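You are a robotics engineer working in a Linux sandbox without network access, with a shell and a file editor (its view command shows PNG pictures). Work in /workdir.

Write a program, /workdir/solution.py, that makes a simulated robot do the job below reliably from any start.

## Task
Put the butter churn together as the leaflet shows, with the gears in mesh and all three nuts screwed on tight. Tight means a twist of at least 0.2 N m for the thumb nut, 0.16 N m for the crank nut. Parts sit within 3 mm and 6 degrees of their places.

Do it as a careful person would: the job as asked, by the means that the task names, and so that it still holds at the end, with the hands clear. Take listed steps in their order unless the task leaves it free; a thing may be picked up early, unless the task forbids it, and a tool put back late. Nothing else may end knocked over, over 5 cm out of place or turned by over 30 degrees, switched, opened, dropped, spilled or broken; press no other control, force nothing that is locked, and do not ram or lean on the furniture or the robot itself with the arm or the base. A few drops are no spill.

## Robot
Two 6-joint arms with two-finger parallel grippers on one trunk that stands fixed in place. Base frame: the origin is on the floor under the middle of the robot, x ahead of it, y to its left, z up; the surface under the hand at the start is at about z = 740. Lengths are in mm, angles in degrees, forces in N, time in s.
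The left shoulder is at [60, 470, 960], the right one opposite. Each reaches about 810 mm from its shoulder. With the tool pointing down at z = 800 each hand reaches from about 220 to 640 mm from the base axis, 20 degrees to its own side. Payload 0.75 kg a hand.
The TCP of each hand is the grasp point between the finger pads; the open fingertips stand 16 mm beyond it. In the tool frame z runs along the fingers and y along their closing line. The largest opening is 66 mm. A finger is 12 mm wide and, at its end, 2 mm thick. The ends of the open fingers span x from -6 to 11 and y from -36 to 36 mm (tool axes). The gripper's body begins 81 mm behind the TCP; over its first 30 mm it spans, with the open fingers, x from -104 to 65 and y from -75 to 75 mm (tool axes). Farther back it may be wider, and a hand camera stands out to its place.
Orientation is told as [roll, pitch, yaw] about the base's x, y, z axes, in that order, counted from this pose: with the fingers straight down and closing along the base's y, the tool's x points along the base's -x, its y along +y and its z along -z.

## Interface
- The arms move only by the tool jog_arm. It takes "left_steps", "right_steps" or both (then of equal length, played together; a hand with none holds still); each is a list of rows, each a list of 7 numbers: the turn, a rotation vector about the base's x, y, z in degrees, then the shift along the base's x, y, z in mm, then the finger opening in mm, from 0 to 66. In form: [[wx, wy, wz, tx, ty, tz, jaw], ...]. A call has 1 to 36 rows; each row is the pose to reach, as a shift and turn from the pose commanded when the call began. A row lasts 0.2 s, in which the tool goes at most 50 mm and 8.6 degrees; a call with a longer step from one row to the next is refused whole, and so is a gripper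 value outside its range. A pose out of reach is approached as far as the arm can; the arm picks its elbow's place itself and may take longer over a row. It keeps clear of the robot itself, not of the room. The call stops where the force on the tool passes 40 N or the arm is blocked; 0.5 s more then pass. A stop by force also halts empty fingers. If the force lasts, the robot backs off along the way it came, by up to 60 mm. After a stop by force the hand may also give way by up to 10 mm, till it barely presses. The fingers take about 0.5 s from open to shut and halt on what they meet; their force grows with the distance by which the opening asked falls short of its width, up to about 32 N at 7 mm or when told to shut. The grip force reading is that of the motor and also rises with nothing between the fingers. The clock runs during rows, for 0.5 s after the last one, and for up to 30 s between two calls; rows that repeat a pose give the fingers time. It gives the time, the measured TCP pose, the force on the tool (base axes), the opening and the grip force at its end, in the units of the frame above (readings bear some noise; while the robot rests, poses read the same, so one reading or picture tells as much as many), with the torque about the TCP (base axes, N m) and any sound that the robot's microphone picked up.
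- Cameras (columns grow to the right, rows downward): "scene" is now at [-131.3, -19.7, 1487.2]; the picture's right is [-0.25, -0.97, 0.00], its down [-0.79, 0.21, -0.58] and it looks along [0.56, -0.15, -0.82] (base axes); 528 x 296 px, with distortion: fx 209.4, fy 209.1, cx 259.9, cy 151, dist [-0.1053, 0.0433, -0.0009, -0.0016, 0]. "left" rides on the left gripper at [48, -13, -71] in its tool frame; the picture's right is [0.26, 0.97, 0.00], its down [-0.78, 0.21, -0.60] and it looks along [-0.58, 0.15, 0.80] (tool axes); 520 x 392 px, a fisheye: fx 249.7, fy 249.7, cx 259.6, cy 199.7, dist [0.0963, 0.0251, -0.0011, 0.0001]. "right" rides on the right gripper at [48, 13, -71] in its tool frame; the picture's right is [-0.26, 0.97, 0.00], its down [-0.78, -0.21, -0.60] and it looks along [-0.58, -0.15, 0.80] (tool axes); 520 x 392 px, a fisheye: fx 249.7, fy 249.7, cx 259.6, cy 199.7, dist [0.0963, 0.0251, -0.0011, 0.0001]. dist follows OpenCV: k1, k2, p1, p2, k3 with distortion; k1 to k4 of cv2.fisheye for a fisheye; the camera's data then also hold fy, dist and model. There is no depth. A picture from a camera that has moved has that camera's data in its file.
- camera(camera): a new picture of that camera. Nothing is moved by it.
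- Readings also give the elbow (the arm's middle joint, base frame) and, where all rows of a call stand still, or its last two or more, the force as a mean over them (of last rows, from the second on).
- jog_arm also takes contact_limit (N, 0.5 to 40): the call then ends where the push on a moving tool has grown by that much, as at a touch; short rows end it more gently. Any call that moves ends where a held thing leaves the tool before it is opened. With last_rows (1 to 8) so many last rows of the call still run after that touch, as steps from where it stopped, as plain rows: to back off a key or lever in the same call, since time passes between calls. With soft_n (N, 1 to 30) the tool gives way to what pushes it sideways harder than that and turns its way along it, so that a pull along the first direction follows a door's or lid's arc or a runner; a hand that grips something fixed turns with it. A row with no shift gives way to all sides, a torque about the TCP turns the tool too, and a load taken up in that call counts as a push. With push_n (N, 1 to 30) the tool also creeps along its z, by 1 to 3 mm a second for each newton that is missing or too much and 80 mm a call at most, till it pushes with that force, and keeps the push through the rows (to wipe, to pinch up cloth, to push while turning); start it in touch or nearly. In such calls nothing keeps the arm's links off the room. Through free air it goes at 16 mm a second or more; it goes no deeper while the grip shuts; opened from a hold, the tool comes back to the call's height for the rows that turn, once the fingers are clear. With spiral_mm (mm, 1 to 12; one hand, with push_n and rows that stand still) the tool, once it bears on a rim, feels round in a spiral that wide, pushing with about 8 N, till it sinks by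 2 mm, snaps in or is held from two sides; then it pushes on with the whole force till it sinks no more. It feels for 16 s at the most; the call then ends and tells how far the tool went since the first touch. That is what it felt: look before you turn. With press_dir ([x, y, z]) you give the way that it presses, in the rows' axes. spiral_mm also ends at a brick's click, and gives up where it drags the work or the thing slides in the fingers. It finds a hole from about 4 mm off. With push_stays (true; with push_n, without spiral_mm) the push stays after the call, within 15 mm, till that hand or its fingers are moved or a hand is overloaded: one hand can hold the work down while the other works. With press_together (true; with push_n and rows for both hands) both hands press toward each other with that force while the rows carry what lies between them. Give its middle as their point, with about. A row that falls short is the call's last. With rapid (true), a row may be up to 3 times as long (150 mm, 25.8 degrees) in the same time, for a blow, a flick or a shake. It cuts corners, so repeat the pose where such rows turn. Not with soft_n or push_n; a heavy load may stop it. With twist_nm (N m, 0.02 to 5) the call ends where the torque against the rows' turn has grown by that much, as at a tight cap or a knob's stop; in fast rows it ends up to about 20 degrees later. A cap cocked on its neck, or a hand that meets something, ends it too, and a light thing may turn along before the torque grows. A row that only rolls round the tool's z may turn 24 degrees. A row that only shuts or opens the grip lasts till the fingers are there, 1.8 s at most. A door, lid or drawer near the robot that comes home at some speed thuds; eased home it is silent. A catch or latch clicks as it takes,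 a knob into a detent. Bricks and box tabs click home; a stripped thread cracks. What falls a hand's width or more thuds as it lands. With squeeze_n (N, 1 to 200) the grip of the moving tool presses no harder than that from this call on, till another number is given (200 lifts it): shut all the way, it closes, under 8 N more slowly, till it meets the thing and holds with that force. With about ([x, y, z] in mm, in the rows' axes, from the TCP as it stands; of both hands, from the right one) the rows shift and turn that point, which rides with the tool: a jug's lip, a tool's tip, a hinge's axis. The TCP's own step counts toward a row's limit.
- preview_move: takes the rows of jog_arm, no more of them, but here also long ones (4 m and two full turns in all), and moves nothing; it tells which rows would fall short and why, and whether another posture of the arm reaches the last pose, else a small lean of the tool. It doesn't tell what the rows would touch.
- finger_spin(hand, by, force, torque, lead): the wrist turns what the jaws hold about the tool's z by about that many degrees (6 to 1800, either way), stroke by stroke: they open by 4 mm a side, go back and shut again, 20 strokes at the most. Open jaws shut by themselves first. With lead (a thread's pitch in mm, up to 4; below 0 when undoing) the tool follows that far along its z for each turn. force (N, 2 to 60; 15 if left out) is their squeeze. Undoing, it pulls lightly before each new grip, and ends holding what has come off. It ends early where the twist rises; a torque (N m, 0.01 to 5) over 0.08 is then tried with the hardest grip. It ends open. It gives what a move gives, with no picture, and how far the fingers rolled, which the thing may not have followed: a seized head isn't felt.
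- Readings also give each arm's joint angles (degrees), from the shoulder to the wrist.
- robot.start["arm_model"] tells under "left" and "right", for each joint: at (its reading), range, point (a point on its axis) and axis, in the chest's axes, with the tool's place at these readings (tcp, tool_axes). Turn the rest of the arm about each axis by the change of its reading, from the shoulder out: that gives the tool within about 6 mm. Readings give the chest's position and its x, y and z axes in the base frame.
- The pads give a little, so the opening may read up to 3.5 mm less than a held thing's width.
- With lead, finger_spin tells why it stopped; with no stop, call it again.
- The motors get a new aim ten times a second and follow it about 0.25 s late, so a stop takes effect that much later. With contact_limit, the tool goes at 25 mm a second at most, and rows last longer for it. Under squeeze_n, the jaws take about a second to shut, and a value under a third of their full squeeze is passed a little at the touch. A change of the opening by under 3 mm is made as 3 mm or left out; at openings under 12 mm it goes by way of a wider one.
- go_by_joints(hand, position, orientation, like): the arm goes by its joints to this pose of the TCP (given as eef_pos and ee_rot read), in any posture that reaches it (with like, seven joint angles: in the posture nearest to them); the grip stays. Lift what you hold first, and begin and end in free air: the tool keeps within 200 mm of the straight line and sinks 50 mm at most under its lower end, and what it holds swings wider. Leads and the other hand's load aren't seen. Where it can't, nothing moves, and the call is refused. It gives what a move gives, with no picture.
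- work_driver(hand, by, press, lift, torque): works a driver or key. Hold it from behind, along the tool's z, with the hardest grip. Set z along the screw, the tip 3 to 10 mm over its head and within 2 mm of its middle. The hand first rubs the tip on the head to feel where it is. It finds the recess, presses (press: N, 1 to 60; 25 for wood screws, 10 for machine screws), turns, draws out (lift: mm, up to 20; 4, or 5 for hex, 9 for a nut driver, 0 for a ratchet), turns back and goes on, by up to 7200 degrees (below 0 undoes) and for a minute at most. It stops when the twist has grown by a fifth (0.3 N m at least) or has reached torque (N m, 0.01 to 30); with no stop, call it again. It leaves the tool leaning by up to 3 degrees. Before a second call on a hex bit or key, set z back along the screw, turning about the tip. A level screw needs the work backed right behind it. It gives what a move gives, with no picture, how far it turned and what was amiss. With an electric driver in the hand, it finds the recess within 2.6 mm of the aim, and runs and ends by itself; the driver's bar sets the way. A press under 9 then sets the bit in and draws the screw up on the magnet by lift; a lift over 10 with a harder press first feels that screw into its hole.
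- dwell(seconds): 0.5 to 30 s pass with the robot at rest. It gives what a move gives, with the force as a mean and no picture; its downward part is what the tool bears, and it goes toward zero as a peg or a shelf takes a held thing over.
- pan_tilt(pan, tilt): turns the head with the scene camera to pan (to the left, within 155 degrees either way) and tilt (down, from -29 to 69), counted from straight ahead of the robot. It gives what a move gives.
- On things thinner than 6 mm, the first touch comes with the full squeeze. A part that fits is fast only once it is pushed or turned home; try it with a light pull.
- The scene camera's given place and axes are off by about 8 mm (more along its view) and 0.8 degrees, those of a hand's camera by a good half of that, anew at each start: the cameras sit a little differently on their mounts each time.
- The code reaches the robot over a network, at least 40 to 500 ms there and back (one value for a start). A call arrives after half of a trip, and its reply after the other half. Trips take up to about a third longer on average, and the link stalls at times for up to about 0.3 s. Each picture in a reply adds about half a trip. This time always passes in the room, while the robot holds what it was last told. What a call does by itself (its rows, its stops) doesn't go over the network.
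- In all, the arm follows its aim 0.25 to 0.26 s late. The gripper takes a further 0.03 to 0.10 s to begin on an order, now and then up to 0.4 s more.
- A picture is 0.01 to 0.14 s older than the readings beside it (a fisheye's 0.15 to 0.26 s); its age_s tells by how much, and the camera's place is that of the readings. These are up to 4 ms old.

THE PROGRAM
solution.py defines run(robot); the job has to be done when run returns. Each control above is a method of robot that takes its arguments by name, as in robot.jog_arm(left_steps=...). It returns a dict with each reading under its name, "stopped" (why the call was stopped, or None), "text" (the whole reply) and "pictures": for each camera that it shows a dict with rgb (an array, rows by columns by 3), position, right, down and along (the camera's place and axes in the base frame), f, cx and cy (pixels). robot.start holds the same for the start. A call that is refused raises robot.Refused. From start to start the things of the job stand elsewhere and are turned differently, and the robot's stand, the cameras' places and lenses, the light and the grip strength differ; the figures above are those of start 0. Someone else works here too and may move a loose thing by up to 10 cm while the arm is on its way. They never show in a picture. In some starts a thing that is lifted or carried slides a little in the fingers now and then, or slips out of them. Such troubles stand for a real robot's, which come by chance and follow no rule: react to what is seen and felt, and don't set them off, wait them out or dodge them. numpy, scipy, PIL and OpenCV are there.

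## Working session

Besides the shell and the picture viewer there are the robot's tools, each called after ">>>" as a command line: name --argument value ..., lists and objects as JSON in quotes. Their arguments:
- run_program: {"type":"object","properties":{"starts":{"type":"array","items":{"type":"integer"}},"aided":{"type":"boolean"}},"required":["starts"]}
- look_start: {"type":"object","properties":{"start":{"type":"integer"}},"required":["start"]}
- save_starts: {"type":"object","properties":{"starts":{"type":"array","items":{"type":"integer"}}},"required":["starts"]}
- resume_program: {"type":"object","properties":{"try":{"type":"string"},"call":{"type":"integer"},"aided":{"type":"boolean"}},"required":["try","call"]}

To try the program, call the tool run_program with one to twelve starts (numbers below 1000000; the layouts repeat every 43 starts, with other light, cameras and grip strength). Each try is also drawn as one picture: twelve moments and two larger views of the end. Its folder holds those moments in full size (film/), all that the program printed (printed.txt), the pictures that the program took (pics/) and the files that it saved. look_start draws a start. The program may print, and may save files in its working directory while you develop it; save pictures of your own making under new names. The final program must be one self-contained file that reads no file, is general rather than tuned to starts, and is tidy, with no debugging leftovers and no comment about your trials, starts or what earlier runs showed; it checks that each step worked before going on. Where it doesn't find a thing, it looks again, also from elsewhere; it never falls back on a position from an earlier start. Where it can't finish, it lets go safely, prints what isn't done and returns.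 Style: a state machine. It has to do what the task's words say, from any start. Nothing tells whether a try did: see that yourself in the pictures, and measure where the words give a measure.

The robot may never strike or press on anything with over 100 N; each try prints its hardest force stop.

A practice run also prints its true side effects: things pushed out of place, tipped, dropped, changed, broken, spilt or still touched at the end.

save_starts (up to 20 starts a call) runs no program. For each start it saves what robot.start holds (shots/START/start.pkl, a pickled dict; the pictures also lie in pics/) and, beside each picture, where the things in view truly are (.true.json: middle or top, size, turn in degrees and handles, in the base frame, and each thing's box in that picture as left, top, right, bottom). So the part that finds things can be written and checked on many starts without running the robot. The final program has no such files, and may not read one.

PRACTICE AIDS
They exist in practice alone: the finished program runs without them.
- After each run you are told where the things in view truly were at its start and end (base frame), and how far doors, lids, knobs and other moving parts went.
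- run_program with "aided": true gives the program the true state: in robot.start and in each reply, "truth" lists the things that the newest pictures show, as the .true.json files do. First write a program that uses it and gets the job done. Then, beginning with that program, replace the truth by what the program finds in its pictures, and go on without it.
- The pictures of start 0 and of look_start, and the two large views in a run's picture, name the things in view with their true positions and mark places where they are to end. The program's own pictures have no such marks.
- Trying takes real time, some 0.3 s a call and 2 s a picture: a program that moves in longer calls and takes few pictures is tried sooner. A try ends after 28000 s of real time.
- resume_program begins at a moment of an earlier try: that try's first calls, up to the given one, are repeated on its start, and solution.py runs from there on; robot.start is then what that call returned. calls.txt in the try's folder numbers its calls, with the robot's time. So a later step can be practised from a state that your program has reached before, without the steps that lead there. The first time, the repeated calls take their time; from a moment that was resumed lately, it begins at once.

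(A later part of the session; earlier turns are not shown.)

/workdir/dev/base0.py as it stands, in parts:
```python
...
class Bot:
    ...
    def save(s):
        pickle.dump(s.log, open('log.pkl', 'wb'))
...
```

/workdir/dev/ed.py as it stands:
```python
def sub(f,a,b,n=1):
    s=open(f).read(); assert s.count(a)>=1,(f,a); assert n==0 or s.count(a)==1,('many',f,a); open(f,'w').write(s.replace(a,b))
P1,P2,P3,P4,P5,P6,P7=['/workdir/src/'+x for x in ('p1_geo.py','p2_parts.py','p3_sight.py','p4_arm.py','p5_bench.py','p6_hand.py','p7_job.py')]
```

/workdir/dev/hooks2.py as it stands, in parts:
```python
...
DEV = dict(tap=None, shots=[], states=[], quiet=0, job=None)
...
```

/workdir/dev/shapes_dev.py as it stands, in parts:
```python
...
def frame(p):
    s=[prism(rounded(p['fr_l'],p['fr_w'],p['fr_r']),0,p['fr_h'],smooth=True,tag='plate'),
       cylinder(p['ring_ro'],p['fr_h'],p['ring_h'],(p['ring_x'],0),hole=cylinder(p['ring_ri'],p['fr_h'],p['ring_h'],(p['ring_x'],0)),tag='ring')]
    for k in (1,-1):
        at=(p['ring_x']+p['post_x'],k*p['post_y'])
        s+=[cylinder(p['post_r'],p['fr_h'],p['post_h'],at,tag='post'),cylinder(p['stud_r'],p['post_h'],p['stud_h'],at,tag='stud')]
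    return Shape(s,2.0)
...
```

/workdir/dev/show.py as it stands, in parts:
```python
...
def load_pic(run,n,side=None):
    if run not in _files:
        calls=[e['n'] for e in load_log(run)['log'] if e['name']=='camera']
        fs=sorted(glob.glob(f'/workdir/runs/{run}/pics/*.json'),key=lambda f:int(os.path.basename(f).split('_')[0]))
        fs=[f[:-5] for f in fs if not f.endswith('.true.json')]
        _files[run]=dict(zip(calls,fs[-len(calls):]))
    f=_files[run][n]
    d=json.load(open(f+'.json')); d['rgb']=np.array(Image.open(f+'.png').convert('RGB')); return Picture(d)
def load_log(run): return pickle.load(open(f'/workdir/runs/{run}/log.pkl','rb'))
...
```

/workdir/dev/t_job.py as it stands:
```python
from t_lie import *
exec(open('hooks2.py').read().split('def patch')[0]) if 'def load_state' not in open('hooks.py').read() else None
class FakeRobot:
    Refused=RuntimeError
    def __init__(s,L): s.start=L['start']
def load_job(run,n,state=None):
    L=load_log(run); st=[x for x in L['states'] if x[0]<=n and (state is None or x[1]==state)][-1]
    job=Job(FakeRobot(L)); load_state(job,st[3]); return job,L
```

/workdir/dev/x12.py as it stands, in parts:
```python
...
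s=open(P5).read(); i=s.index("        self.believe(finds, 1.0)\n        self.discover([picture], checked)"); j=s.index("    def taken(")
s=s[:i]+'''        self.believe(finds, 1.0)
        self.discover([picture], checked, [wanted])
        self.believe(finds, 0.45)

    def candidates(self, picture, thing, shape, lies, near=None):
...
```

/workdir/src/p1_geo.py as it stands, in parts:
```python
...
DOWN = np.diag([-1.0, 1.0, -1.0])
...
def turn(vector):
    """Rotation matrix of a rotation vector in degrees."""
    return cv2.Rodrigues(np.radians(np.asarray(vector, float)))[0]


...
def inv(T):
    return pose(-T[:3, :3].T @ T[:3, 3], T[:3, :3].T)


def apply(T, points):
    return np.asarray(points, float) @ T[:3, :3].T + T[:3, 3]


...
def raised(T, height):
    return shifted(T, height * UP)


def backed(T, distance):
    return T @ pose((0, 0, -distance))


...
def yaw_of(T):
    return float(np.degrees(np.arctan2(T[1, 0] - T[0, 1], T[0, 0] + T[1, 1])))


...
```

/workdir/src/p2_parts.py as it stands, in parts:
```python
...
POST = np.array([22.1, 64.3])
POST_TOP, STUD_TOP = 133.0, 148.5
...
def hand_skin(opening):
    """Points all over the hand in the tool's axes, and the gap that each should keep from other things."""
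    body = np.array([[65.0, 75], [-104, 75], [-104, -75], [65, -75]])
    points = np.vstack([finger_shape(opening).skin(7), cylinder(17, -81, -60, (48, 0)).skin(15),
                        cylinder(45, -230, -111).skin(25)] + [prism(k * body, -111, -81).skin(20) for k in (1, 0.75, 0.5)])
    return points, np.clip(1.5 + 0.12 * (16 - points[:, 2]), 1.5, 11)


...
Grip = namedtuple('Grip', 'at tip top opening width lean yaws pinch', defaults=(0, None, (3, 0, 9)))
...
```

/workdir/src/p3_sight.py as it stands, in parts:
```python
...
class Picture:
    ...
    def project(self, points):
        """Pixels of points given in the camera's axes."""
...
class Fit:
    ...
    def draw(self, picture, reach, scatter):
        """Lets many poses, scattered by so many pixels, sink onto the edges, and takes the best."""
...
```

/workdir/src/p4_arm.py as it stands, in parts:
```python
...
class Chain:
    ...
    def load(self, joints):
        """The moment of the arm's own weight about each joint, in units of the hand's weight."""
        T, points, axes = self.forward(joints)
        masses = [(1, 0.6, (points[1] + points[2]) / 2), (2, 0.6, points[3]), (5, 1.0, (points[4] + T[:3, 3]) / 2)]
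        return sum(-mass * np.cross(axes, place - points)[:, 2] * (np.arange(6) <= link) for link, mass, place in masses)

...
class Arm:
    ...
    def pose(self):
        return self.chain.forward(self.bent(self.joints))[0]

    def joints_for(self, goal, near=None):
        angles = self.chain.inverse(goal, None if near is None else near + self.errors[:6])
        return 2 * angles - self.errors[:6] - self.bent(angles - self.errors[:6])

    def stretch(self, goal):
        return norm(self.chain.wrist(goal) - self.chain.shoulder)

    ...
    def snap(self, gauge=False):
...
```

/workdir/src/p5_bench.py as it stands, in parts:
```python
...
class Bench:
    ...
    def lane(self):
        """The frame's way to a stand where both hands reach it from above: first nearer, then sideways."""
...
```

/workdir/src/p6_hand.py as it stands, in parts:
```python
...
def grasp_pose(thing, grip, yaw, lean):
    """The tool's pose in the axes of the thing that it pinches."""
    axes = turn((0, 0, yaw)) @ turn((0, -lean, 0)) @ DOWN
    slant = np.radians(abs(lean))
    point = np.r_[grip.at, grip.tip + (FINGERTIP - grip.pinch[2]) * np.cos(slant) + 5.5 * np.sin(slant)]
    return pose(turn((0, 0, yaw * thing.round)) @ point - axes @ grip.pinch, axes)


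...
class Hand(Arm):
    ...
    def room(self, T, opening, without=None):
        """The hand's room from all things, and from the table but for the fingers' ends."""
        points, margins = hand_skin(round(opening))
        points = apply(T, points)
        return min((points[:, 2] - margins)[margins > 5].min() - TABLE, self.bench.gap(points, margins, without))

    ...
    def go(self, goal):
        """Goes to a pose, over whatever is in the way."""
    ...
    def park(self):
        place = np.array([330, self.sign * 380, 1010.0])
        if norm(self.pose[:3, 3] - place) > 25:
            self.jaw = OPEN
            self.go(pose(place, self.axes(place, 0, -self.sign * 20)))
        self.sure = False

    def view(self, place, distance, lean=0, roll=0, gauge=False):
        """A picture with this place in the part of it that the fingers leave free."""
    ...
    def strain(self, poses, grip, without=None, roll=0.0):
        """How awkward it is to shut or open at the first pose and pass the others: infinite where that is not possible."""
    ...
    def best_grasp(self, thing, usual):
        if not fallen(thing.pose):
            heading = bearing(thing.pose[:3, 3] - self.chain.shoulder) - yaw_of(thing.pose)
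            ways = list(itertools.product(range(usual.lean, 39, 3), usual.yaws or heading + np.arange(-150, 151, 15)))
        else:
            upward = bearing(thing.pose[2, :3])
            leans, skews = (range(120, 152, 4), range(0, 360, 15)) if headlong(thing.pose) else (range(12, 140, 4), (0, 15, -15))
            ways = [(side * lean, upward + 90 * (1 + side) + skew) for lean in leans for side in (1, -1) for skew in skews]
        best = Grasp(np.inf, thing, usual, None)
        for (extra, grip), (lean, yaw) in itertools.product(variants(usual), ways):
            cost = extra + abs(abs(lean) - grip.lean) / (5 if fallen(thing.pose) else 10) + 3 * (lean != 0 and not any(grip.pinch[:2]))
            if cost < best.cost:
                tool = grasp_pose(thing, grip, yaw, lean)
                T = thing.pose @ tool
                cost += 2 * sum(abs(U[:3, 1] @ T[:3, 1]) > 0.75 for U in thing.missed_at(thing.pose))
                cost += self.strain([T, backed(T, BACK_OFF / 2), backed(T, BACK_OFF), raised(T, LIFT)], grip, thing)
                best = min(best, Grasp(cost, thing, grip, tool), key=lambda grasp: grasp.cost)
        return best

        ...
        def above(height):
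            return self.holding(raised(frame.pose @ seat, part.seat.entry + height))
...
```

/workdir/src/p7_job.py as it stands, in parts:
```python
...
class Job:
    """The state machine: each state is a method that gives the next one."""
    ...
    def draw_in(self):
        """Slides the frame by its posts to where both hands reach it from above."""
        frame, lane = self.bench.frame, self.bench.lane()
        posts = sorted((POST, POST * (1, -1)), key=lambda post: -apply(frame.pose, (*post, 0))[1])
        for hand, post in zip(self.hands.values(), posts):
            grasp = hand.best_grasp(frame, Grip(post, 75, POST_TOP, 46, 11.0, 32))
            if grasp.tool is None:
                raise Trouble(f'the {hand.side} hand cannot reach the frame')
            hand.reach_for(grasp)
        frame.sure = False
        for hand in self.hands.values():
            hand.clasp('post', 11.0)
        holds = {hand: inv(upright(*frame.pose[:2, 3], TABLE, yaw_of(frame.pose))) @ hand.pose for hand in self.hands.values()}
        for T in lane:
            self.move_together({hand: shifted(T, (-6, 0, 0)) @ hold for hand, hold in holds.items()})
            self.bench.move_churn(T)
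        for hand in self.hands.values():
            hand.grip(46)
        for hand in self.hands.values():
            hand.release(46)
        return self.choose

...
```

View /workdir/pics/m.png

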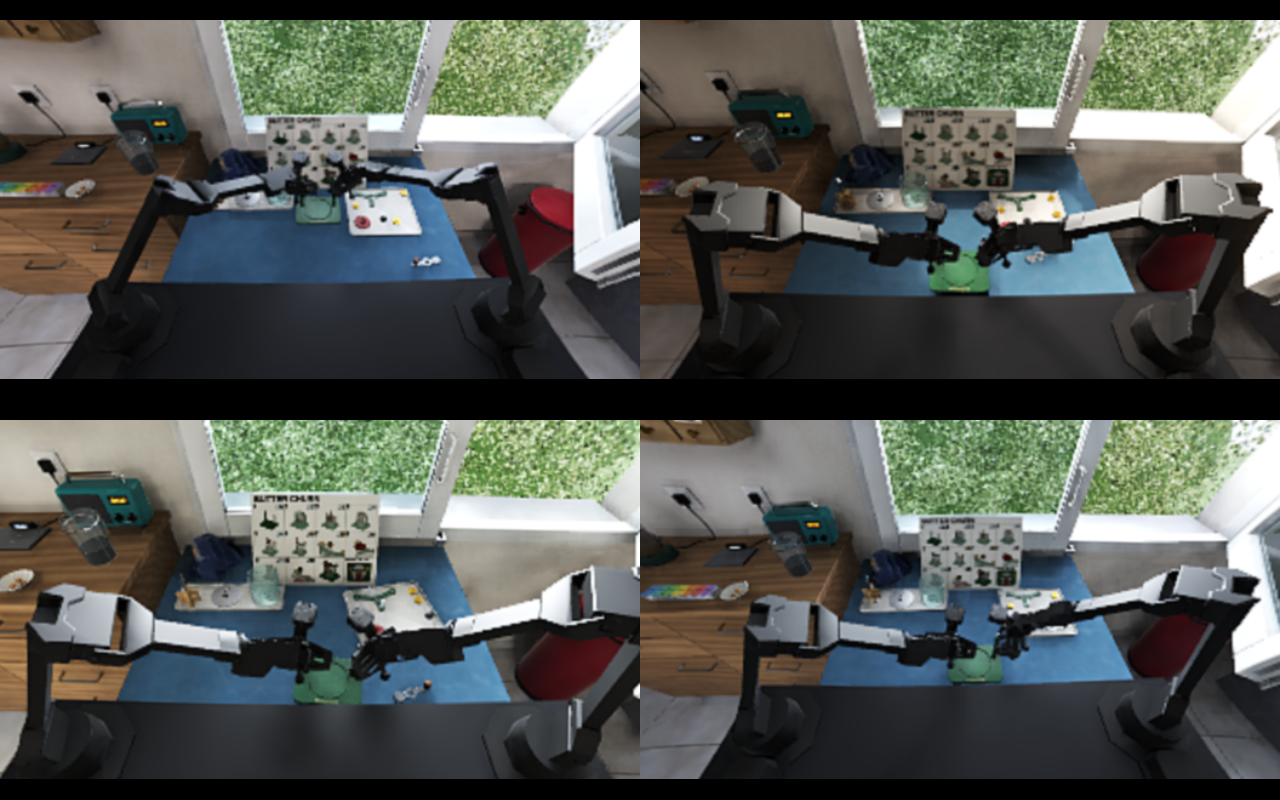

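```bash
cd /workdir/dev; cat > t_post.py <<'EOF'
from t_job import *
import sys
for run in sys.argv[1:]:
    L=load_log(run); n=[s[0] for s in L['states'] if s[1]=='draw_in'][0]
    job,L=load_job(run,n,'draw_in'); b=job.bench; frame=b.frame; lane=b.lane()
    print(run,frame.pose[:2,3].round(),lane[-1][:2,3])
    posts = sorted((POST, POST * (1, -1)), key=lambda post: -apply(frame.pose, (*post, 0))[1])
    for hand,post in zip(job.hands.values(),posts):
        for tip in (75,100):
          grip=Grip(post,tip,POST_TOP,46,11.0,32)
          for lean in (26,32,38,44):
            row=[]
            for yaw in (15,30,45,60,75,90):
                tool=grasp_pose(frame,grip,-hand.sign*yaw-yaw_of(frame.pose),lean); T=frame.pose@tool
                c=hand.strain([T,backed(T,35),backed(T,70),raised(T,40)],grip,frame)
                E=lane[-1]@tool
                inward=-(hand.sign*apply(tool,hand_skin(46)[0])[:,1]*np.sign(frame.pose[1,1])).min()
                row.append(f'{c:4.1f}/{hand.stretch(T):.0f}/{hand.room(T,46,frame):3.0f}/{hand.joints_for(E)[4]:3.0f}/{inward:3.0f}')
            print(' ',hand.side[0],tip,lean,' | '.join(row))
EOF
python3 t_post.py 044_start29 044_start23
```

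```text
044_start29 [519. -62.] [295. -55.]
  l 75 26  inf/597/ 11/ 44/ 23 |  inf/587/  7/ 35/ 29 |  inf/584/  1/ 29/ 29 |  inf/588/  0/ 26/ 22 |  inf/598/  1/ 28/ 10 |  inf/614/  2/ 35/ -7
  l 75 32  0.7/580/ 12/ 41/ 19 |  0.4/568/  7/ 30/ 22 |  4.5/564/  0/ 21/ 19 |  inf/569/ -3/ 16/ 10 |  inf/582/ -2/ 20/ -3 |  inf/602/ -7/ 29/-21
  l 75 38  0.9/565/ 13/ 40/ 16 |  0.8/550/  7/ 27/ 15 |  inf/545/ -3/ 15/  9 |  inf/551/ -6/  6/ -2 |  inf/567/ -6/ 13/-17 |  inf/590/-13/ 26/-35
  l 75 44  1.1/551/ 15/ 41/ 12 |  1.9/534/  7/ 27/  8 |  inf/528/ -5/ 13/ -1 |  inf/535/-11/ -4/-14 |  inf/553/-11/ 12/-31 |  inf/580/-23/ 26/-50
  l 100 26  inf/600/ 20/ 47/ 23 |  inf/590/ 16/ 39/ 29 |  inf/587/ 14/ 32/ 29 |  inf/591/ 14/ 30/ 22 |  inf/601/ 16/ 32/ 10 |  inf/617/ 21/ 38/ -7
  l 100 32  inf/583/ 20/ 44/ 19 |  0.4/571/ 16/ 33/ 22 |  0.0/567/ 14/ 24/ 19 |  0.4/571/ 13/ 20/ 10 |  inf/584/ 14/ 23/ -3 |  inf/604/ 18/ 32/-21
  l 100 38  0.8/567/ 21/ 42/ 16 |  0.5/552/ 15/ 29/ 15 |  0.4/547/ 11/ 17/  9 |  0.5/553/ 11/ 10/ -2 |  0.9/569/ 11/ 16/-17 |  inf/592/  9/ 28/-35
  l 100 44  1.0/552/ 21/ 42/ 12 |  1.6/535/ 15/ 28/  8 |  1.6/529/  9/ 14/ -1 |  1.6/536/  8/  0/-14 |  3.9/554/  2/ 13/-31 |  6.9/582/ -1/ 27/-50
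  r 75 26  0.6/512/ 30/ 32/ 23 |  0.2/506/ 30/ 24/ 29 |  0.3/507/ 30/ 18/ 29 |  0.6/514/ 30/ 17/ 22 |  1.0/528/ 30/ 22/ 10 |  1.2/547/ 30/ 30/ -7
  r 75 32  1.1/493/ 30/ 30/ 19 |  1.2/486/ 30/ 19/ 22 |  1.2/487/ 30/  9/ 19 |  1.0/497/ 30/  8/ 11 |  1.1/514/ 30/ 17/ -3 |  1.3/537/ 30/ 28/-21
  r 75 38  2.0/476/ 30/ 31/ 16 |  2.3/467/ 30/ 19/ 15 |  2.3/468/ 30/  7/  9 |  1.8/480/ 30/  5/ -2 |  1.3/501/ 30/ 17/-17 |  1.5/529/ 30/ 29/-35
  r 75 44  2.8/461/ 30/ 34/ 12 |  inf/450/ 30/ 23/  8 |  inf/451/ 30/ 14/ -1 |  2.5/465/ 30/-15/-14 |  1.5/490/ 30/ 21/-31 |  1.6/522/ 30/ 32/-50
  r 100 26  0.6/515/ 30/ 35/ 23 |  0.2/509/ 30/ 27/ 29 |  0.2/510/ 30/ 22/ 29 |  0.6/518/ 30/ 21/ 22 |  0.9/531/ 30/ 26/ 10 |  1.2/550/ 30/ 34/ -7
  r 100 32  0.8/496/ 30/ 33/ 19 |  0.8/489/ 30/ 22/ 22 |  0.8/490/ 30/ 14/ 19 |  0.8/500/ 30/ 13/ 11 |  1.1/517/ 30/ 21/ -3 |  1.3/540/ 30/ 31/-21
  r 100 38  1.7/478/ 30/ 33/ 16 |  1.9/469/ 30/ 20/ 15 |  1.9/471/ 30/  7/  9 |  1.5/482/ 30/  5/ -2 |  1.2/503/ 30/ 18/-17 |  1.4/531/ 30/ 31/-35
  r 100 44  2.5/462/ 30/ 35/ 12 |  inf/451/ 30/ 22/  8 |  inf/453/ 30/ 10/ -1 |  2.2/467/ 30/  9/-14 |  1.4/491/ 30/ 20/-31 |  1.5/523/ 30/ 33/-50
044_start23 [523.  91.] [295. -55.]
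  l 75 26  0.6/494/ 14/ 43/ 25 |  0.3/489/ 11/ 35/ 30 |  1.1/491/  5/ 29/ 28 |  3.8/500/  2/ 27/ 20 |  2.4/515/  4/ 30/  7 |  4.4/534/  2/ 37/ -3
  l 75 32  1.4/475/ 16/ 40/ 20 |  1.4/469/ 11/ 29/ 22 |  4.6/471/  2/ 20/ 18 |  5.3/483/  1/ 17/  8 |  4.9/501/  1/ 22/ -7 |  inf/525/ -7/ 32/-17
  l 75 38  2.4/457/ 16/ 38/ 16 |  inf/450/ 10/ 25/ 14 |  7.6/453/ -0/ 13/  7 |  inf/467/ -3/  7/ -5 |  inf/489/ -3/ 17/-21 |  inf/517/-13/ 29/-31
  l 75 44  3.2/441/ 18/ 39/ 11 |  inf/432/ 11/ 25/  6 |  inf/436/ -2/ 12/ -4 |  inf/452/-11/ -4/-18 |  inf/478/-11/ 16/-35 |  inf/511/-19/ 29/-46
  l 100 26  0.6/497/ 23/ 46/ 25 |  0.1/492/ 20/ 38/ 30 |  0.3/494/ 16/ 32/ 28 |  0.7/503/ 16/ 31/ 20 |  1.0/518/ 17/ 34/  7 |  1.2/537/ 21/ 40/ -3
  l 100 32  1.1/478/ 24/ 42/ 20 |  1.0/471/ 19/ 32/ 22 |  1.0/474/ 14/ 24/ 18 |  0.8/485/ 14/ 21/  8 |  1.1/504/ 16/ 26/ -7 |  1.3/528/ 18/ 35/-17
  l 100 38  2.0/460/ 24/ 40/ 16 |  2.1/452/ 18/ 28/ 14 |  2.1/455/ 14/ 16/  7 |  1.5/469/ 12/ 11/ -5 |  1.3/491/ 12/ 19/-21 |  1.5/520/  9/ 32/-31
  l 100 44  2.9/443/ 24/ 40/ 11 |  inf/434/ 18/ 26/  6 |  inf/438/ 11/ 12/ -4 |  2.1/454/ 11/  2/-18 |  3.4/480/  4/ 16/-35 |  7.2/512/ -1/ 31/-46
  r 75 26  inf/625/ 30/ 36/ 21 |  inf/615/ 30/ 27/ 28 |  inf/611/ 30/ 20/ 29 |  inf/614/ 23/ 18/ 24 |  inf/624/ 17/ 23/ 13 |  inf/639/ 23/ 30/ -3
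  r 75 32  inf/608/ 30/ 34/ 18 |  inf/596/ 30/ 24/ 22 |  inf/591/ 28/ 13/ 20 |  inf/595/ 19/  9/ 13 |  inf/607/ 15/ 17/  0 |  inf/626/ 21/ 28/-17
  r 75 38  inf/593/ 27/ 35/ 15 |  0.4/578/ 22/ 23/ 16 |  0.0/572/ 21/ 11/ 11 |  0.5/577/ 15/  5/  1 |  inf/592/ 12/ 16/-13 |  inf/615/ 14/ 28/-31
  r 75 44  0.9/579/ 23/ 38/ 12 |  1.0/561/ 16/ 27/  9 |  1.0/555/ 19/ 17/  1 |  1.1/561/  9/-12/-11 |  1.0/578/  9/ 21/-27 |  inf/604/ 10/ 32/-46
  r 100 26  inf/628/ 30/ 39/ 21 |  inf/617/ 30/ 31/ 28 |  inf/614/ 30/ 25/ 29 |  inf/617/ 30/ 23/ 24 |  inf/627/ 30/ 27/ 13 |  inf/642/ 30/ 34/ -3
  r 100 32  inf/611/ 30/ 37/ 18 |  inf/598/ 30/ 27/ 22 |  inf/593/ 30/ 17/ 20 |  inf/597/ 30/ 14/ 13 |  inf/610/ 30/ 21/  0 |  inf/629/ 30/ 31/-17
  r 100 38  inf/595/ 30/ 37/ 15 |  0.4/580/ 30/ 25/ 16 |  0.0/574/ 30/ 12/ 11 |  0.5/579/ 30/  5/  1 |  inf/594/ 23/ 17/-13 |  inf/616/ 30/ 30/-31
  r 100 44  0.9/581/ 30/ 39/ 12 |  0.7/563/ 30/ 27/  9 |  0.8/556/ 30/ 15/  1 |  0.8/562/ 25/ -7/-11 |  1.0/579/ 19/ 20/-27 |  inf/605/ 26/ 32/-46
```

```bash
cd /workdir/dev; cat x_go.py; cat mk.py; cat x11.py | head -40
```

```text
_rep = Job.report
def _report(self):
    if not DEV.get('gone'):
        DEV['gone'] = 1; self.surveyed = False; self.setbacks.clear(); self.bench.frame.sure = False; self.sightings, self.marks = [], []
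        for h in self.hands.values(): h.mount_support = 0
        for p in self.bench.parts: p.misses = []
        return self.choose
    return _rep(self)
Job.report = _report
# usage: mk.py final | mk.py dev [stop-expression] [run:call[:state]]
import sys, glob, pickle, base64, zlib, numpy as np
s='\n\n'.join(open(f).read() for f in sorted(glob.glob('/workdir/src/p[1-9]*.py')))
if sys.argv[1]=='dev':
    res=''; stop=sys.argv[2] if len(sys.argv)>2 else ''
    if len(sys.argv)>3:
        run,n,*st=sys.argv[3].split(':'); L=pickle.load(open(f'/workdir/runs/{run}/log.pkl','rb'))
        n,state,part,blob=[x for x in L['states'] if x[0]==int(n) and (not st or x[1]==st[0])][0]
        res=base64.b64encode(zlib.compress(pickle.dumps(dict(start=L['start'],n=n,state=state,blob=blob)))).decode(); print('resume',run,'at call',n,state,part)
    s+=f'\nEXTRA_STATES=[]\nRESUME={res!r}\nSTOP={"(lambda job, state: "+stop+")" if stop else None}\n'+open('/workdir/dev/hooks.py').read()+open('/workdir/dev/hooks2.py').read()
import os
if os.environ.get('EXP'): s+=open(os.environ['EXP']).read()
compile(s,'solution.py','exec'); open('/workdir/solution.py','w').write(s); print(len(s.split('\n')),'lines')
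from ed import *
sub(P5,'''        """Fits a thing that stands on the table, or one that lies askew and so has no known tilt."""
        return self.measure(picture, thing, levelled(expected), doubt + tilting(thing) * askew(expected))
''','''        """Fits a thing that stands or lies askew; if it is on its side, the way round that explains more edges."""
        fit = self.measure(picture, thing, levelled(expected), doubt + tilting(thing) * askew(expected))
        if fit.good and fallen(fit.seen) and thing.lying is not None:
            other = self.measure(picture, thing, fit.seen @ inv(thing.lying) @ upright(0, 0, 0, 180) @ thing.lying, tilting(thing) / 25)
            fit.seen = max(fit, other, key=lambda fit: fit.count * (fit.support - 0.3)).seen
        return fit
''')
s=open(P5).read(); i=s.index("    def fallen(self"); j=s.index("    def discover(")
s=s[:i]+'''    def upset(self, picture, part):
        """Fits of a part at the places where it may lean on something or lie on its side."""
        fits = [fit for fit in self.standing(picture, part, FOUND + tilting(part)) if askew(fit.seen) and not fallen(fit.seen)]
        lies = [] if part.lying is None else [upright(0, 0, TABLE + 3, yaw) @ part.lying for yaw in range(0, 360, 15)]
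        return fits + [self.measure_loose(picture, part, T, FOUND) for T in self.candidates(picture, part, part.shape, lies)]

'''+s[j:]
open(P5,'w').write(s)
sub(P5,"self.fallen(picture, part)","self.upset(picture, part)")
sub(P5,"def tilting(thing):","def fallen(T):\n    return tilt_of(T) > 42\n\n\ndef tilting(thing):")
sub(P5,'''        self.believe([(fit.score / part.telling, part, fit.seen) for part, fit in fits if not askew(part.pose)], 1.0)
        self.discover([picture], checked)
        self.believe([(fit.score, part, fit.seen) for part, fit in fits], 0.0)
''','''        self.believe(finds, 1.0)
        self.discover([picture], checked)
        self.believe(finds, 0.0)
''')
sub(P5,'''        fits = [(part, self.measure_loose(picture, part, part.pose, RESTING)) for part in checked]
''','''        fits = [self.measure_loose(picture, part, part.pose, RESTING) for part in checked]
        finds = [(fit.score / part.telling, part, fit.seen) for part, fit in zip(checked, fits)]
''')
sub(P6,"if tilt_of(thing.pose) < 45:","if not fallen(thing.pose):")
sub(P6,"""        part, grip, fallen = grasp.thing, grasp.grip, tilt_of(grasp.thing.pose) > 45
""","""        part, grip = grasp.thing, grasp.grip
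""")
sub(P6,"2.8 and not fallen:","2.8 and not fallen(part.pose):")
sub(P6,"/ 2 if fallen else 2.8","/ 2 if fallen(part.pose) else 2.8")
sub(P6,"        if tilt_of(T) < 45:\n","        if not fallen(T):\n")
sub(P6,'''            if not fit.good:
```

```bash
cd /workdir/dev; cat > x_hand.py <<'EOF'

def _start(self):
    self.park()
    l, r = self.hands['left'], self.hands['right']
    place = np.array([380, 20, 900.0])
    rec = []
    for roll in (0, 90):
        axes = turn((0, 0, -60)) @ turn((0, -80, 0)) @ turn((0, 0, roll)) @ DOWN
        l.jaw = 46
        l.go(pose(place, axes))
        for jaw in (46, 11):
            l.grip(jaw)
            p = r.view(apply(l.pose, (0, 0, -90)), 330, lean=10) if jaw == 46 else r.snap()
            rec.append((DEV['tap'].n if 'tap' in DEV else self.robot.n, l.pose, p.camera))
    pickle.dump(rec, open('hand.pkl', 'wb'))
    self.park()
    return None
Job.start = _start
EOF
EXP=x_hand.py python3 mk.py dev
```

```text
2333 lines
```

>>> run_program --starts '[0]' --aided true

```text
start 0: the program ran to its end; ended at 1341 s after 701 calls; force stops 0; side effects: none; picture: runs/045_start0/film.png
truly, at the start (base frame, mm): churn frame middle [523.0, -60.0, 814.0], turned -90.0 degrees; churn jar middle [591.0, 101.0, 796.0], turned -90.0 degrees; churn paddle middle [589.0, 348.0, 817.0], turned -90.0 degrees; churn lid middle [589.0, 234.0, 759.0], turned -90.0 degrees; churn bridge middle [578.0, -280.0, 768.0], turned -90.0 degrees; small gear middle [538.0, -212.0, 754.0], turned -90.0 degrees; large gear middle [456.0, -228.0, 760.0], turned -90.0 degrees; crank middle [263.0, -429.0, 757.0], turned 99.0 degrees; thumb nut middle [593.0, -408.0, 753.0], turned -90.0 degrees; thumb nut middle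 [547.0, -394.0, 753.0], turned 178.0 degrees; crank nut middle [445.0, -313.0, 755.0], turned 26.0 degrees; enamel tray middle [518.0, -310.0, 747.0], turned -90.0 degrees; enamel tray middle [589.0, 220.0, 750.0], turned -90.0 degrees; butter churn leaflet middle [748.0, -60.0, 873.0], turned -90.0 degrees
truly, at the end (base frame, mm): churn frame middle [300.0, -58.0, 814.0], turned -97.0 degrees; churn jar middle [300.0, -57.0, 802.0], turned -117.0 degrees; churn paddle middle [300.0, -57.0, 829.0], turned -146.0 degrees; churn lid middle [301.0, -57.0, 859.0], turned -137.0 degrees; churn bridge middle [290.0, -56.0, 895.0], turned -97.0 degrees; small gear middle [300.0, -57.0, 890.0], turned 34.0 degrees; large gear middle [258.0, -52.0, 895.0], turned -40.0 degrees; crank middle [256.0, -50.0, 919.0], turned 139.0 degrees; thumb nut middle [329.0, 3.0, 888.0], turned 179.0 degrees; thumb nut middle [314.0, -124.0, 888.0], turned 82.0 degrees; crank nut middle [258.0, -52.0, 919.0], turned 49.0 degrees; enamel tray middle [518.0, -310.0, 747.0], turned -90.0 degrees; coffee jug middle [627.0, 600.0, 975.0], turned 0.0 degrees; enamel tray middle [588.0, 220.0, 750.0], turned -90.0 degrees
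truly, parts that move: radio tuning knob turns from 0 (shut) to 270 (open) degrees: 0 at the start, 0 to 0 on the way, 0 at the end; radio volume knob turns from 0 (shut) to 270 (open) degrees: 0 at the start, 0 to 0 on the way, 0 at the end
_start: the left arm was stopped: out of reach
The churn is put together. calls 701 cpu 154 MB 160
```

```bash
cd /workdir/dev; head -8 ../runs/045_start0/out.txt | cut -c1-400; python3 - <<'EOF'
import pickle
L=pickle.load(open('/workdir/runs/045_start0/log.pkl','rb'))
for e in L['log'][:14]:
    r=e['rep']; print(e['n'],e['name'],r.get('left_eef_pos'),r.get('left_joint angles'),r['stopped'])
print(L['start']['arm_model']['left']['range'])
EOF
```

```text
_start: the left arm was stopped: out of reach
== 13 recover  t=24.7 real=12
  14 slide  gap  F [ 2. -2. -7.] []
  15 slide  gap  F [ -5. -11.  -8.] []
== 15 locate jar t=28.3 real=13
  24 see frame 0.74/739/1.90 by [24.6 -6.1  2.7 -2.2 -0.2 -1.5] err [ -2.7 -18.1   2.7] -1.5
  26 see frame 0.74/740/1.95 by [ 2.7  2.7  1.1  0.3 -0.3  0.3] err [-3.5  2.1  1.1] -1.5
  28 see frame 0.78/628/2.09 by [-0.2 -0.   0.5 -0.1 -0.  -0. ] err [-1.1  5.1  0.5] 0.2
1 go_by_joints [351.0, 26.6, 956.2] [56.7, 39.0, 0.0, 51.0, 0.0, 91.3, 56.3] None
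2 jog_arm [329.2, 379.1, 1012.3] [18.5, -13.2, 0.0, 113.4, 0.1, 80.0, -19.9] None
3 go_by_joints [329.1, 379.2, 1012.2] [18.5, -13.2, 0.0, 113.4, 0.1, 80.0, -19.9] None
4 jog_arm [328.8, 379.3, 1012.0] [18.5, -13.2, 0.0, 113.5, 0.1, 80.0, -19.9] None
5 go_by_joints [328.9, 379.3, 1011.9] [18.5, -13.2, 0.0, 113.5, 0.1, 80.0, -19.9] None
6 jog_arm [377.9, 22.6, 895.7] [51.7, 29.7, 0.0, 119.5, 169.4, 48.6, -174.8] None
7 jog_arm [378.0, 22.4, 895.8] [51.7, 29.7, 0.0, 119.5, 169.4, 48.6, -174.8] None
8 go_by_joints [378.0, 22.3, 895.9] [51.7, 29.7, 0.0, 119.4, 169.4, 48.6, -174.8] None
9 jog_arm [378.4, 21.9, 896.2] [51.8, 29.7, 0.0, 119.3, 169.5, 48.6, -174.8] None
10 camera None None None
11 jog_arm [379.1, 21.9, 896.0] [51.8, 29.9, 0.0, 119.3, 169.8, 48.9, -175.0] None
12 camera None None None
13 jog_arm [381.5, 23.6, 892.8] [52.5, 29.9, 0.0, 119.2, 173.4, 47.8, -175.2] None
14 jog_arm [382.3, 22.4, 912.8] [52.5, 27.2, 0.0, 119.2, 173.2, 45.9, -174.4] None
[[-175.0, 175.0], [-104.0, 70.0], [0.0, 0.0], [2.0, 178.0], [-175.0, 175.0], [-105.0, 126.0], [-175.0, 175.0]]
```

```bash
cd /workdir/dev; rm -f ../pics/m.png; cat > t_hv.py <<'EOF'
from t_job import *
run='045_start0'; L=load_log(run); S={s['n']:s for s in L['shots']}
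def T_of(r,s): return pose(r[s+'_eef_pos'],Rotation.from_euler('xyz',r[s+'_ee_rot'],degrees=True).as_matrix()@DOWN)
M=Image.new('RGB',(1400,700))
for k,n in enumerate((10,12)):
    p=load_pic(run,n); T=T_of(L['log'][n-2]['rep'],'left'); V=inv(p.told)@T
    body=np.array([[65.0, 75], [-104, 75], [-104, -75], [65, -75]])
    pts=[]
    for z in (-81,-111):
        for a,b in zip(body,np.roll(body,1,0)):
            pts+=[(*(a+(b-a)*t),z) for t in np.linspace(0,1,30)]
    ax=[(0,y,-96) for y in range(-80,81,10)]+[(x,0,-96) for x in range(-100,70,10)]+[(0,0,z) for z in range(-200,1,20)]
    uv=p.project(apply(V,pts)); m=uv.mean(0); h=130
    im=draw(p,[(uv,'yellow'),(p.project(apply(V,ax)),'red')],3,(*(m-h),*(m+h))).resize((700,700),Image.LANCZOS)
    M.paste(im,(700*k,0)); print(inv(V)[:3,3])
M.save('../pics/m.png')
EOF
python3 t_hv.py
```

```text
[-281.6  -164.03  -44.52]
[-281.78 -164.68  -44.68]
```

View /workdir/pics/m.png

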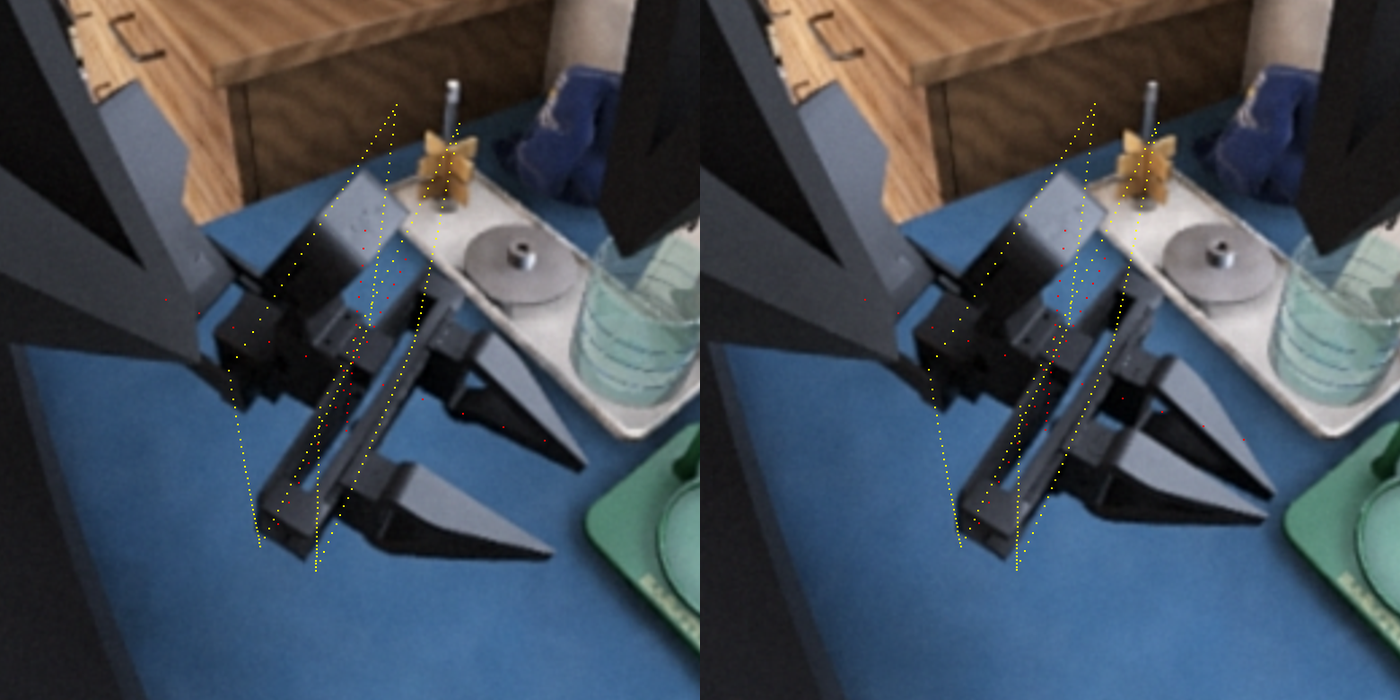

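```bash
cd /workdir/dev; cat > e.py <<'EOF'
from ed import *
sub(P7, '''        """Slides the frame by its posts to where both hands reach it from above."""
''', '''        """Slides the frame by its posts to where both hands reach it from above. Toed in, the hands stay clear of each other."""
''')
sub(P7, '''            grasp = hand.best_grasp(frame, Grip(post, 75, POST_TOP, 46, 11.0, 32))
''', '''            yaws = [-hand.sign * toe_in - yaw_of(frame.pose) for toe_in in (32, 40)]
            grasp = hand.best_grasp(frame, Grip(post, 88, POST_TOP, 46, 11.0, 26, yaws))
''')
sub(P6, "range(usual.lean, 39, 3)", "range(usual.lean, 45, 3)")
EOF
python3 e.py; awk '/^== 17[0-9]|^== 18[0-9]/{p=1} p{print} /^== 2[6-9][0-9]/{exit}' ../runs/044_start23/out.txt | cut -c1-230 | head -60
```

```text
== 181 inspect jar t=374.0 real=707
  182 see frame 0.71/444/1.85 by [ 0.1  0.4  2.  -0.1 -0.5 -0.3] err [4.5 3.6 2. ] 0.8
  182 see jar 0.65/359/1.21 by [-0.2  1.1  0.4  0.1  0.2  1.8] err [3.8 3.8 1.9]
== 182 aim paddle t=374.0 real=708
  184 see frame 0.61/612/1.61 by [-0.3 -0.5  0.1 -0.1  0.1 -0. ] err [4.1 3.1 0.1] 0.8
  184 see jar 0.62/384/1.28 by [-0.2  0.8  1.7  0.2 -0.  -0.2] err [4.  3.8 1.3]
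== 184 find paddle t=376.3 real=710
  186 see paddle 0.20/625/0.00 BAD by [-6.7 10.5  0.9  7.1 -3.9 -0.1] err [ -84.9 -603.7   59.2] -29.5
  186 see small gear 0.46/74/0.30 by [ 2.1  3.3  0.5  0.  -0.   1. ] err [ 8.1 17.1  0.5] 1.0
  186 see small gear 0.18/137/0.00 BAD by [ -6.6   2.3  -2.1   0.   -0.3 -15.7] err [14.7 19.5 18.9] -20.8
  186 see large gear 0.73/810/1.45 by [-0.2  1.1 -0.2  0.1  0.1 -0.7] err [ 3.6  5.5 -0.2] -0.1
186 discover paddle - | small gear [543 -57 746] err [5.1 4.8 0. ] 0.7
  188 see paddle 0.20/662/0.00 BAD by [  1.9  -3.2   0.8   4.9  -8.6 -11.2] err [ -90.6 -607.6   44.6] -43.9
  188 see large gear 0.67/900/1.30 by [ 0.5  0.2 -0.3  0.   0.1  0.2] err [ 4.2  5.7 -0.3] 0.2
188 discover paddle -
  190 see paddle 0.19/672/0.00 BAD by [ -0.   -3.4   1.3  -2.7 -18.8  -6.3] err [ -88.9 -608.6   45.1] -42.5
190 discover paddle -
find: the paddle is gone from its place
== 190 recover paddle t=391.9 real=723
  191 slide  gap  F [-12.  10.  -4.] []
  192 slide  gap  F [-1. -0. -4.] []
== 192 survey paddle t=397.5 real=725
207 discover paddle - | lid [589 392 746] err [-0.3  8.   0. ] | bridge [ 593 -126  746] err [4.8 4.4 0. ] 0.1 | first thumb nut [ 482 -266  746] err [4.8 3.  0. ] | second thumb nut [ 608 -306  740] err [3.4 4.4 0. ] | small gear
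227 discover paddle [416 620 743] t18 err [-187.5   87.2   -3.1] -22.3
== 227 aim paddle t=489.1 real=844
  231 see frame 0.66/610/1.66 by [-0.1  0.2  0.2 -0.2  0.2 -0.2] err [4.1 3.3 0.2] 0.7
  231 see jar 0.64/383/1.31 by [ 0.2  0.1  1.5  0.2 -0.1 -0.5] err [4.  3.8 1.2]
== 231 find paddle t=527.9 real=853
  233 see paddle 0.36/657/0.00 BAD by [-3.7 -0.2 -0.4 -0.6  5.4  1.5] err [-187.3   83.7   -4.5] -21.2
  233 see paddle 0.16/730/0.00 BAD by [-0.4 -1.1  0.7  0.   0.1  1.6] err [-186.2   83.3   -5.3] -19.7
233 discover paddle -
  235 see paddle 0.55/575/1.16 by [-1.7  0.5 -1.1  5.4  0.6 -0.1] err [-187.9   85.8   -4.6] -21.7
  235 see paddle 0.15/611/0.00 BAD by [  0.3  -2.1  -0.   -0.1  -0.  -19.5] err [-185.7   86.1   -6. ] -41.2
== 235 pick paddle t=540.9 real=863
  grasp left paddle at [416. 619. 741.] cost 1.4 lean 20 tip 103 open 36 world 15 j [ 12.  35. -80.] room 30.0 stretch 333
  237 see paddle 0.25/568/0.00 BAD by [  7.  -10.6  -4.6  -0.5  13.5   1.6] err [-176.9   93.5   -6.6] -20.4
pick: the paddle is not where it was
== 237 recover paddle t=547.6 real=866
  238 slide  gap  F [ 0.  0. -5.] []
  239 slide  gap  F [ 0.  0. -2.] []
== 239 aim paddle t=551.2 real=867
  242 see frame 0.67/622/1.67 by [-0.4 -0.  -0.1 -0.1  0.2  0.1] err [ 3.7  3.3 -0.1] 0.8
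  242 see jar 0.53/315/1.12 by [-0.7  0.7  2.6  0.3  0.3 -0. ] err [3.1 4.5 2. ]
== 242 find paddle t=557.8 real=870
  244 see paddle 0.28/531/0.00 BAD by [ 7.5 10.8 -3.4 -7.   4.6 14.6] err [-198.3   94.4   -6.3] -8.1
  244 see paddle 0.24/597/0.00 BAD by [ 0.6 -1.8  0.5 -0.1 -0.1 26.5] err [-196.7   95.3   -5.5] 18.4
244 discover paddle -
  246 see paddle 0.54/637/1.05 by [ 0.2  6.6 -0.9 -0.3  0.   0.1] err [-194.4   86.5   -5.7] -21.7
  246 see paddle 0.24/683/0.00 BAD by [-4.2  0.5 -1.9  0.1  0.2  0.3] err [-195.    82.3   -7.9] -21.3
246 discover paddle [598 540 746] err [-6.5  6.9  0. ] -0.0
== 246 pick paddle t=570.0 real=879
  grasp left paddle at [598. 540. 746.] cost 0.1 lean 20 tip 103 open 36 world 20 j [ 2. 43.  3.] room 30.0 stretch 483
  248 see paddle 0.73/660/1.79 by [ 1.6  0.7 -0.1  0.5  0.2  0.1] err [-5.2  8.1 -0.1] 0.0
  250 see paddle 0.74/622/1.82 by [ 0.4 -0.7  0.1  0.3  0.1  0. ] err [-4.6  7.6 -0. ] 0.0
  254 clasp paddle 8.8 (8.6) force 23.3
  256 see paddle* 0.75/540/1.89 by [ 1.2 -1.1 -0.1 -0.5 -0.5 -0. ] err [-5.   6.7  0.3] 0.2
  256 see paddle* 0.75/540/1.89 by [ 1.2 -1.1 -0.1 -0.5 -0.5 -0. ] err [-5.   6.7  0.3] 0.2
  256 see paddle* 0.74/540/1.88 by [ 1.3 -1.1  6.8 -0.5 -0.5  0. ] err [-5.   6.7  0.2] 0.2
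  256 see paddle* 0.75/540/1.89 by [ 1.3 -1.1 13.8 -0.4 -0.4 -0. ] err [-5.   6.7  0.2] 0.2
  256 see paddle* 0.74/540/1.88 by [ 1.3 -1.1 20.7 -0.4 -0.4 -0. ] err [-5.   6.7  0.1] 0.2
```

```bash
cd /workdir/dev; sed -n 12,16p ../runs/044_start23/out.txt | cut -c1-900; python3 - <<'EOF'
from show import *
L=load_log('044_start23'); print([(s['n'],s['side']) for s in L['shots'] if 28<s['n']<76 or 192<s['n']<228])
EOF
```

```text
== 28 survey jar t=56.2 real=51
43 discover tray [ 523 -156  740] | tray [587 378 740] | jar [593 259 746] err [1.6 7.6 0. ] | paddle - | lid [589 392 746] err [0.1 7.8 0. ] | bridge [ 593 -126  746] err [4.7 4.3 0. ] 0.4 | first thumb nut [ 482 -266  746] err [5.3 2.6 0. ] | second thumb nut [ 609 -306  740] err [4.3 4.4 0. ] | small gear [544 -48 746] err [ 6.  13.8  0. ] 0.0 | large gear [460 -74 746] err [3.8 4.5 0. ] 0.6 | crank - | crank nut [ 503 -176  746] err [5.1 3.8 0. ]
63 discover paddle [514 -74 794] t115 err [ -89.9 -607.    48.3] -17.8 | crank [ 327 -177  740] err [5.8 2.  0. ] 1.0
== 63 find crank t=149.0 real=595
  65 see crank 0.79/391/1.68 by [ 0.3  1.  -0.2 -0.1 -0.1  0.2] err [ 4.8  2.4 -0.2] 1.3
[(31, 'left'), (33, 'left'), (35, 'left'), (39, 'right'), (41, 'right'), (43, 'right'), (47, 'left'), (49, 'left'), (51, 'left'), (53, 'left'), (57, 'right'), (59, 'right'), (61, 'right'), (63, 'right'), (65, 'right'), (67, 'right'), (69, 'right'), (75, 'right'), (195, 'left'), (197, 'left'), (199, 'left'), (203, 'right'), (205, 'right'), (207, 'right'), (211, 'left'), (213, 'left'), (215, 'left'), (217, 'left'), (221, 'right'), (223, 'right'), (225, 'right'), (227, 'right')]
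```

```bash
cd /workdir/dev; rm -f ../pics/m.png; python3 show.py 044_start23 3 480 31r 33r 35r 47r 49r 51r 53r 235r 246r
```

```text
(no output)
```

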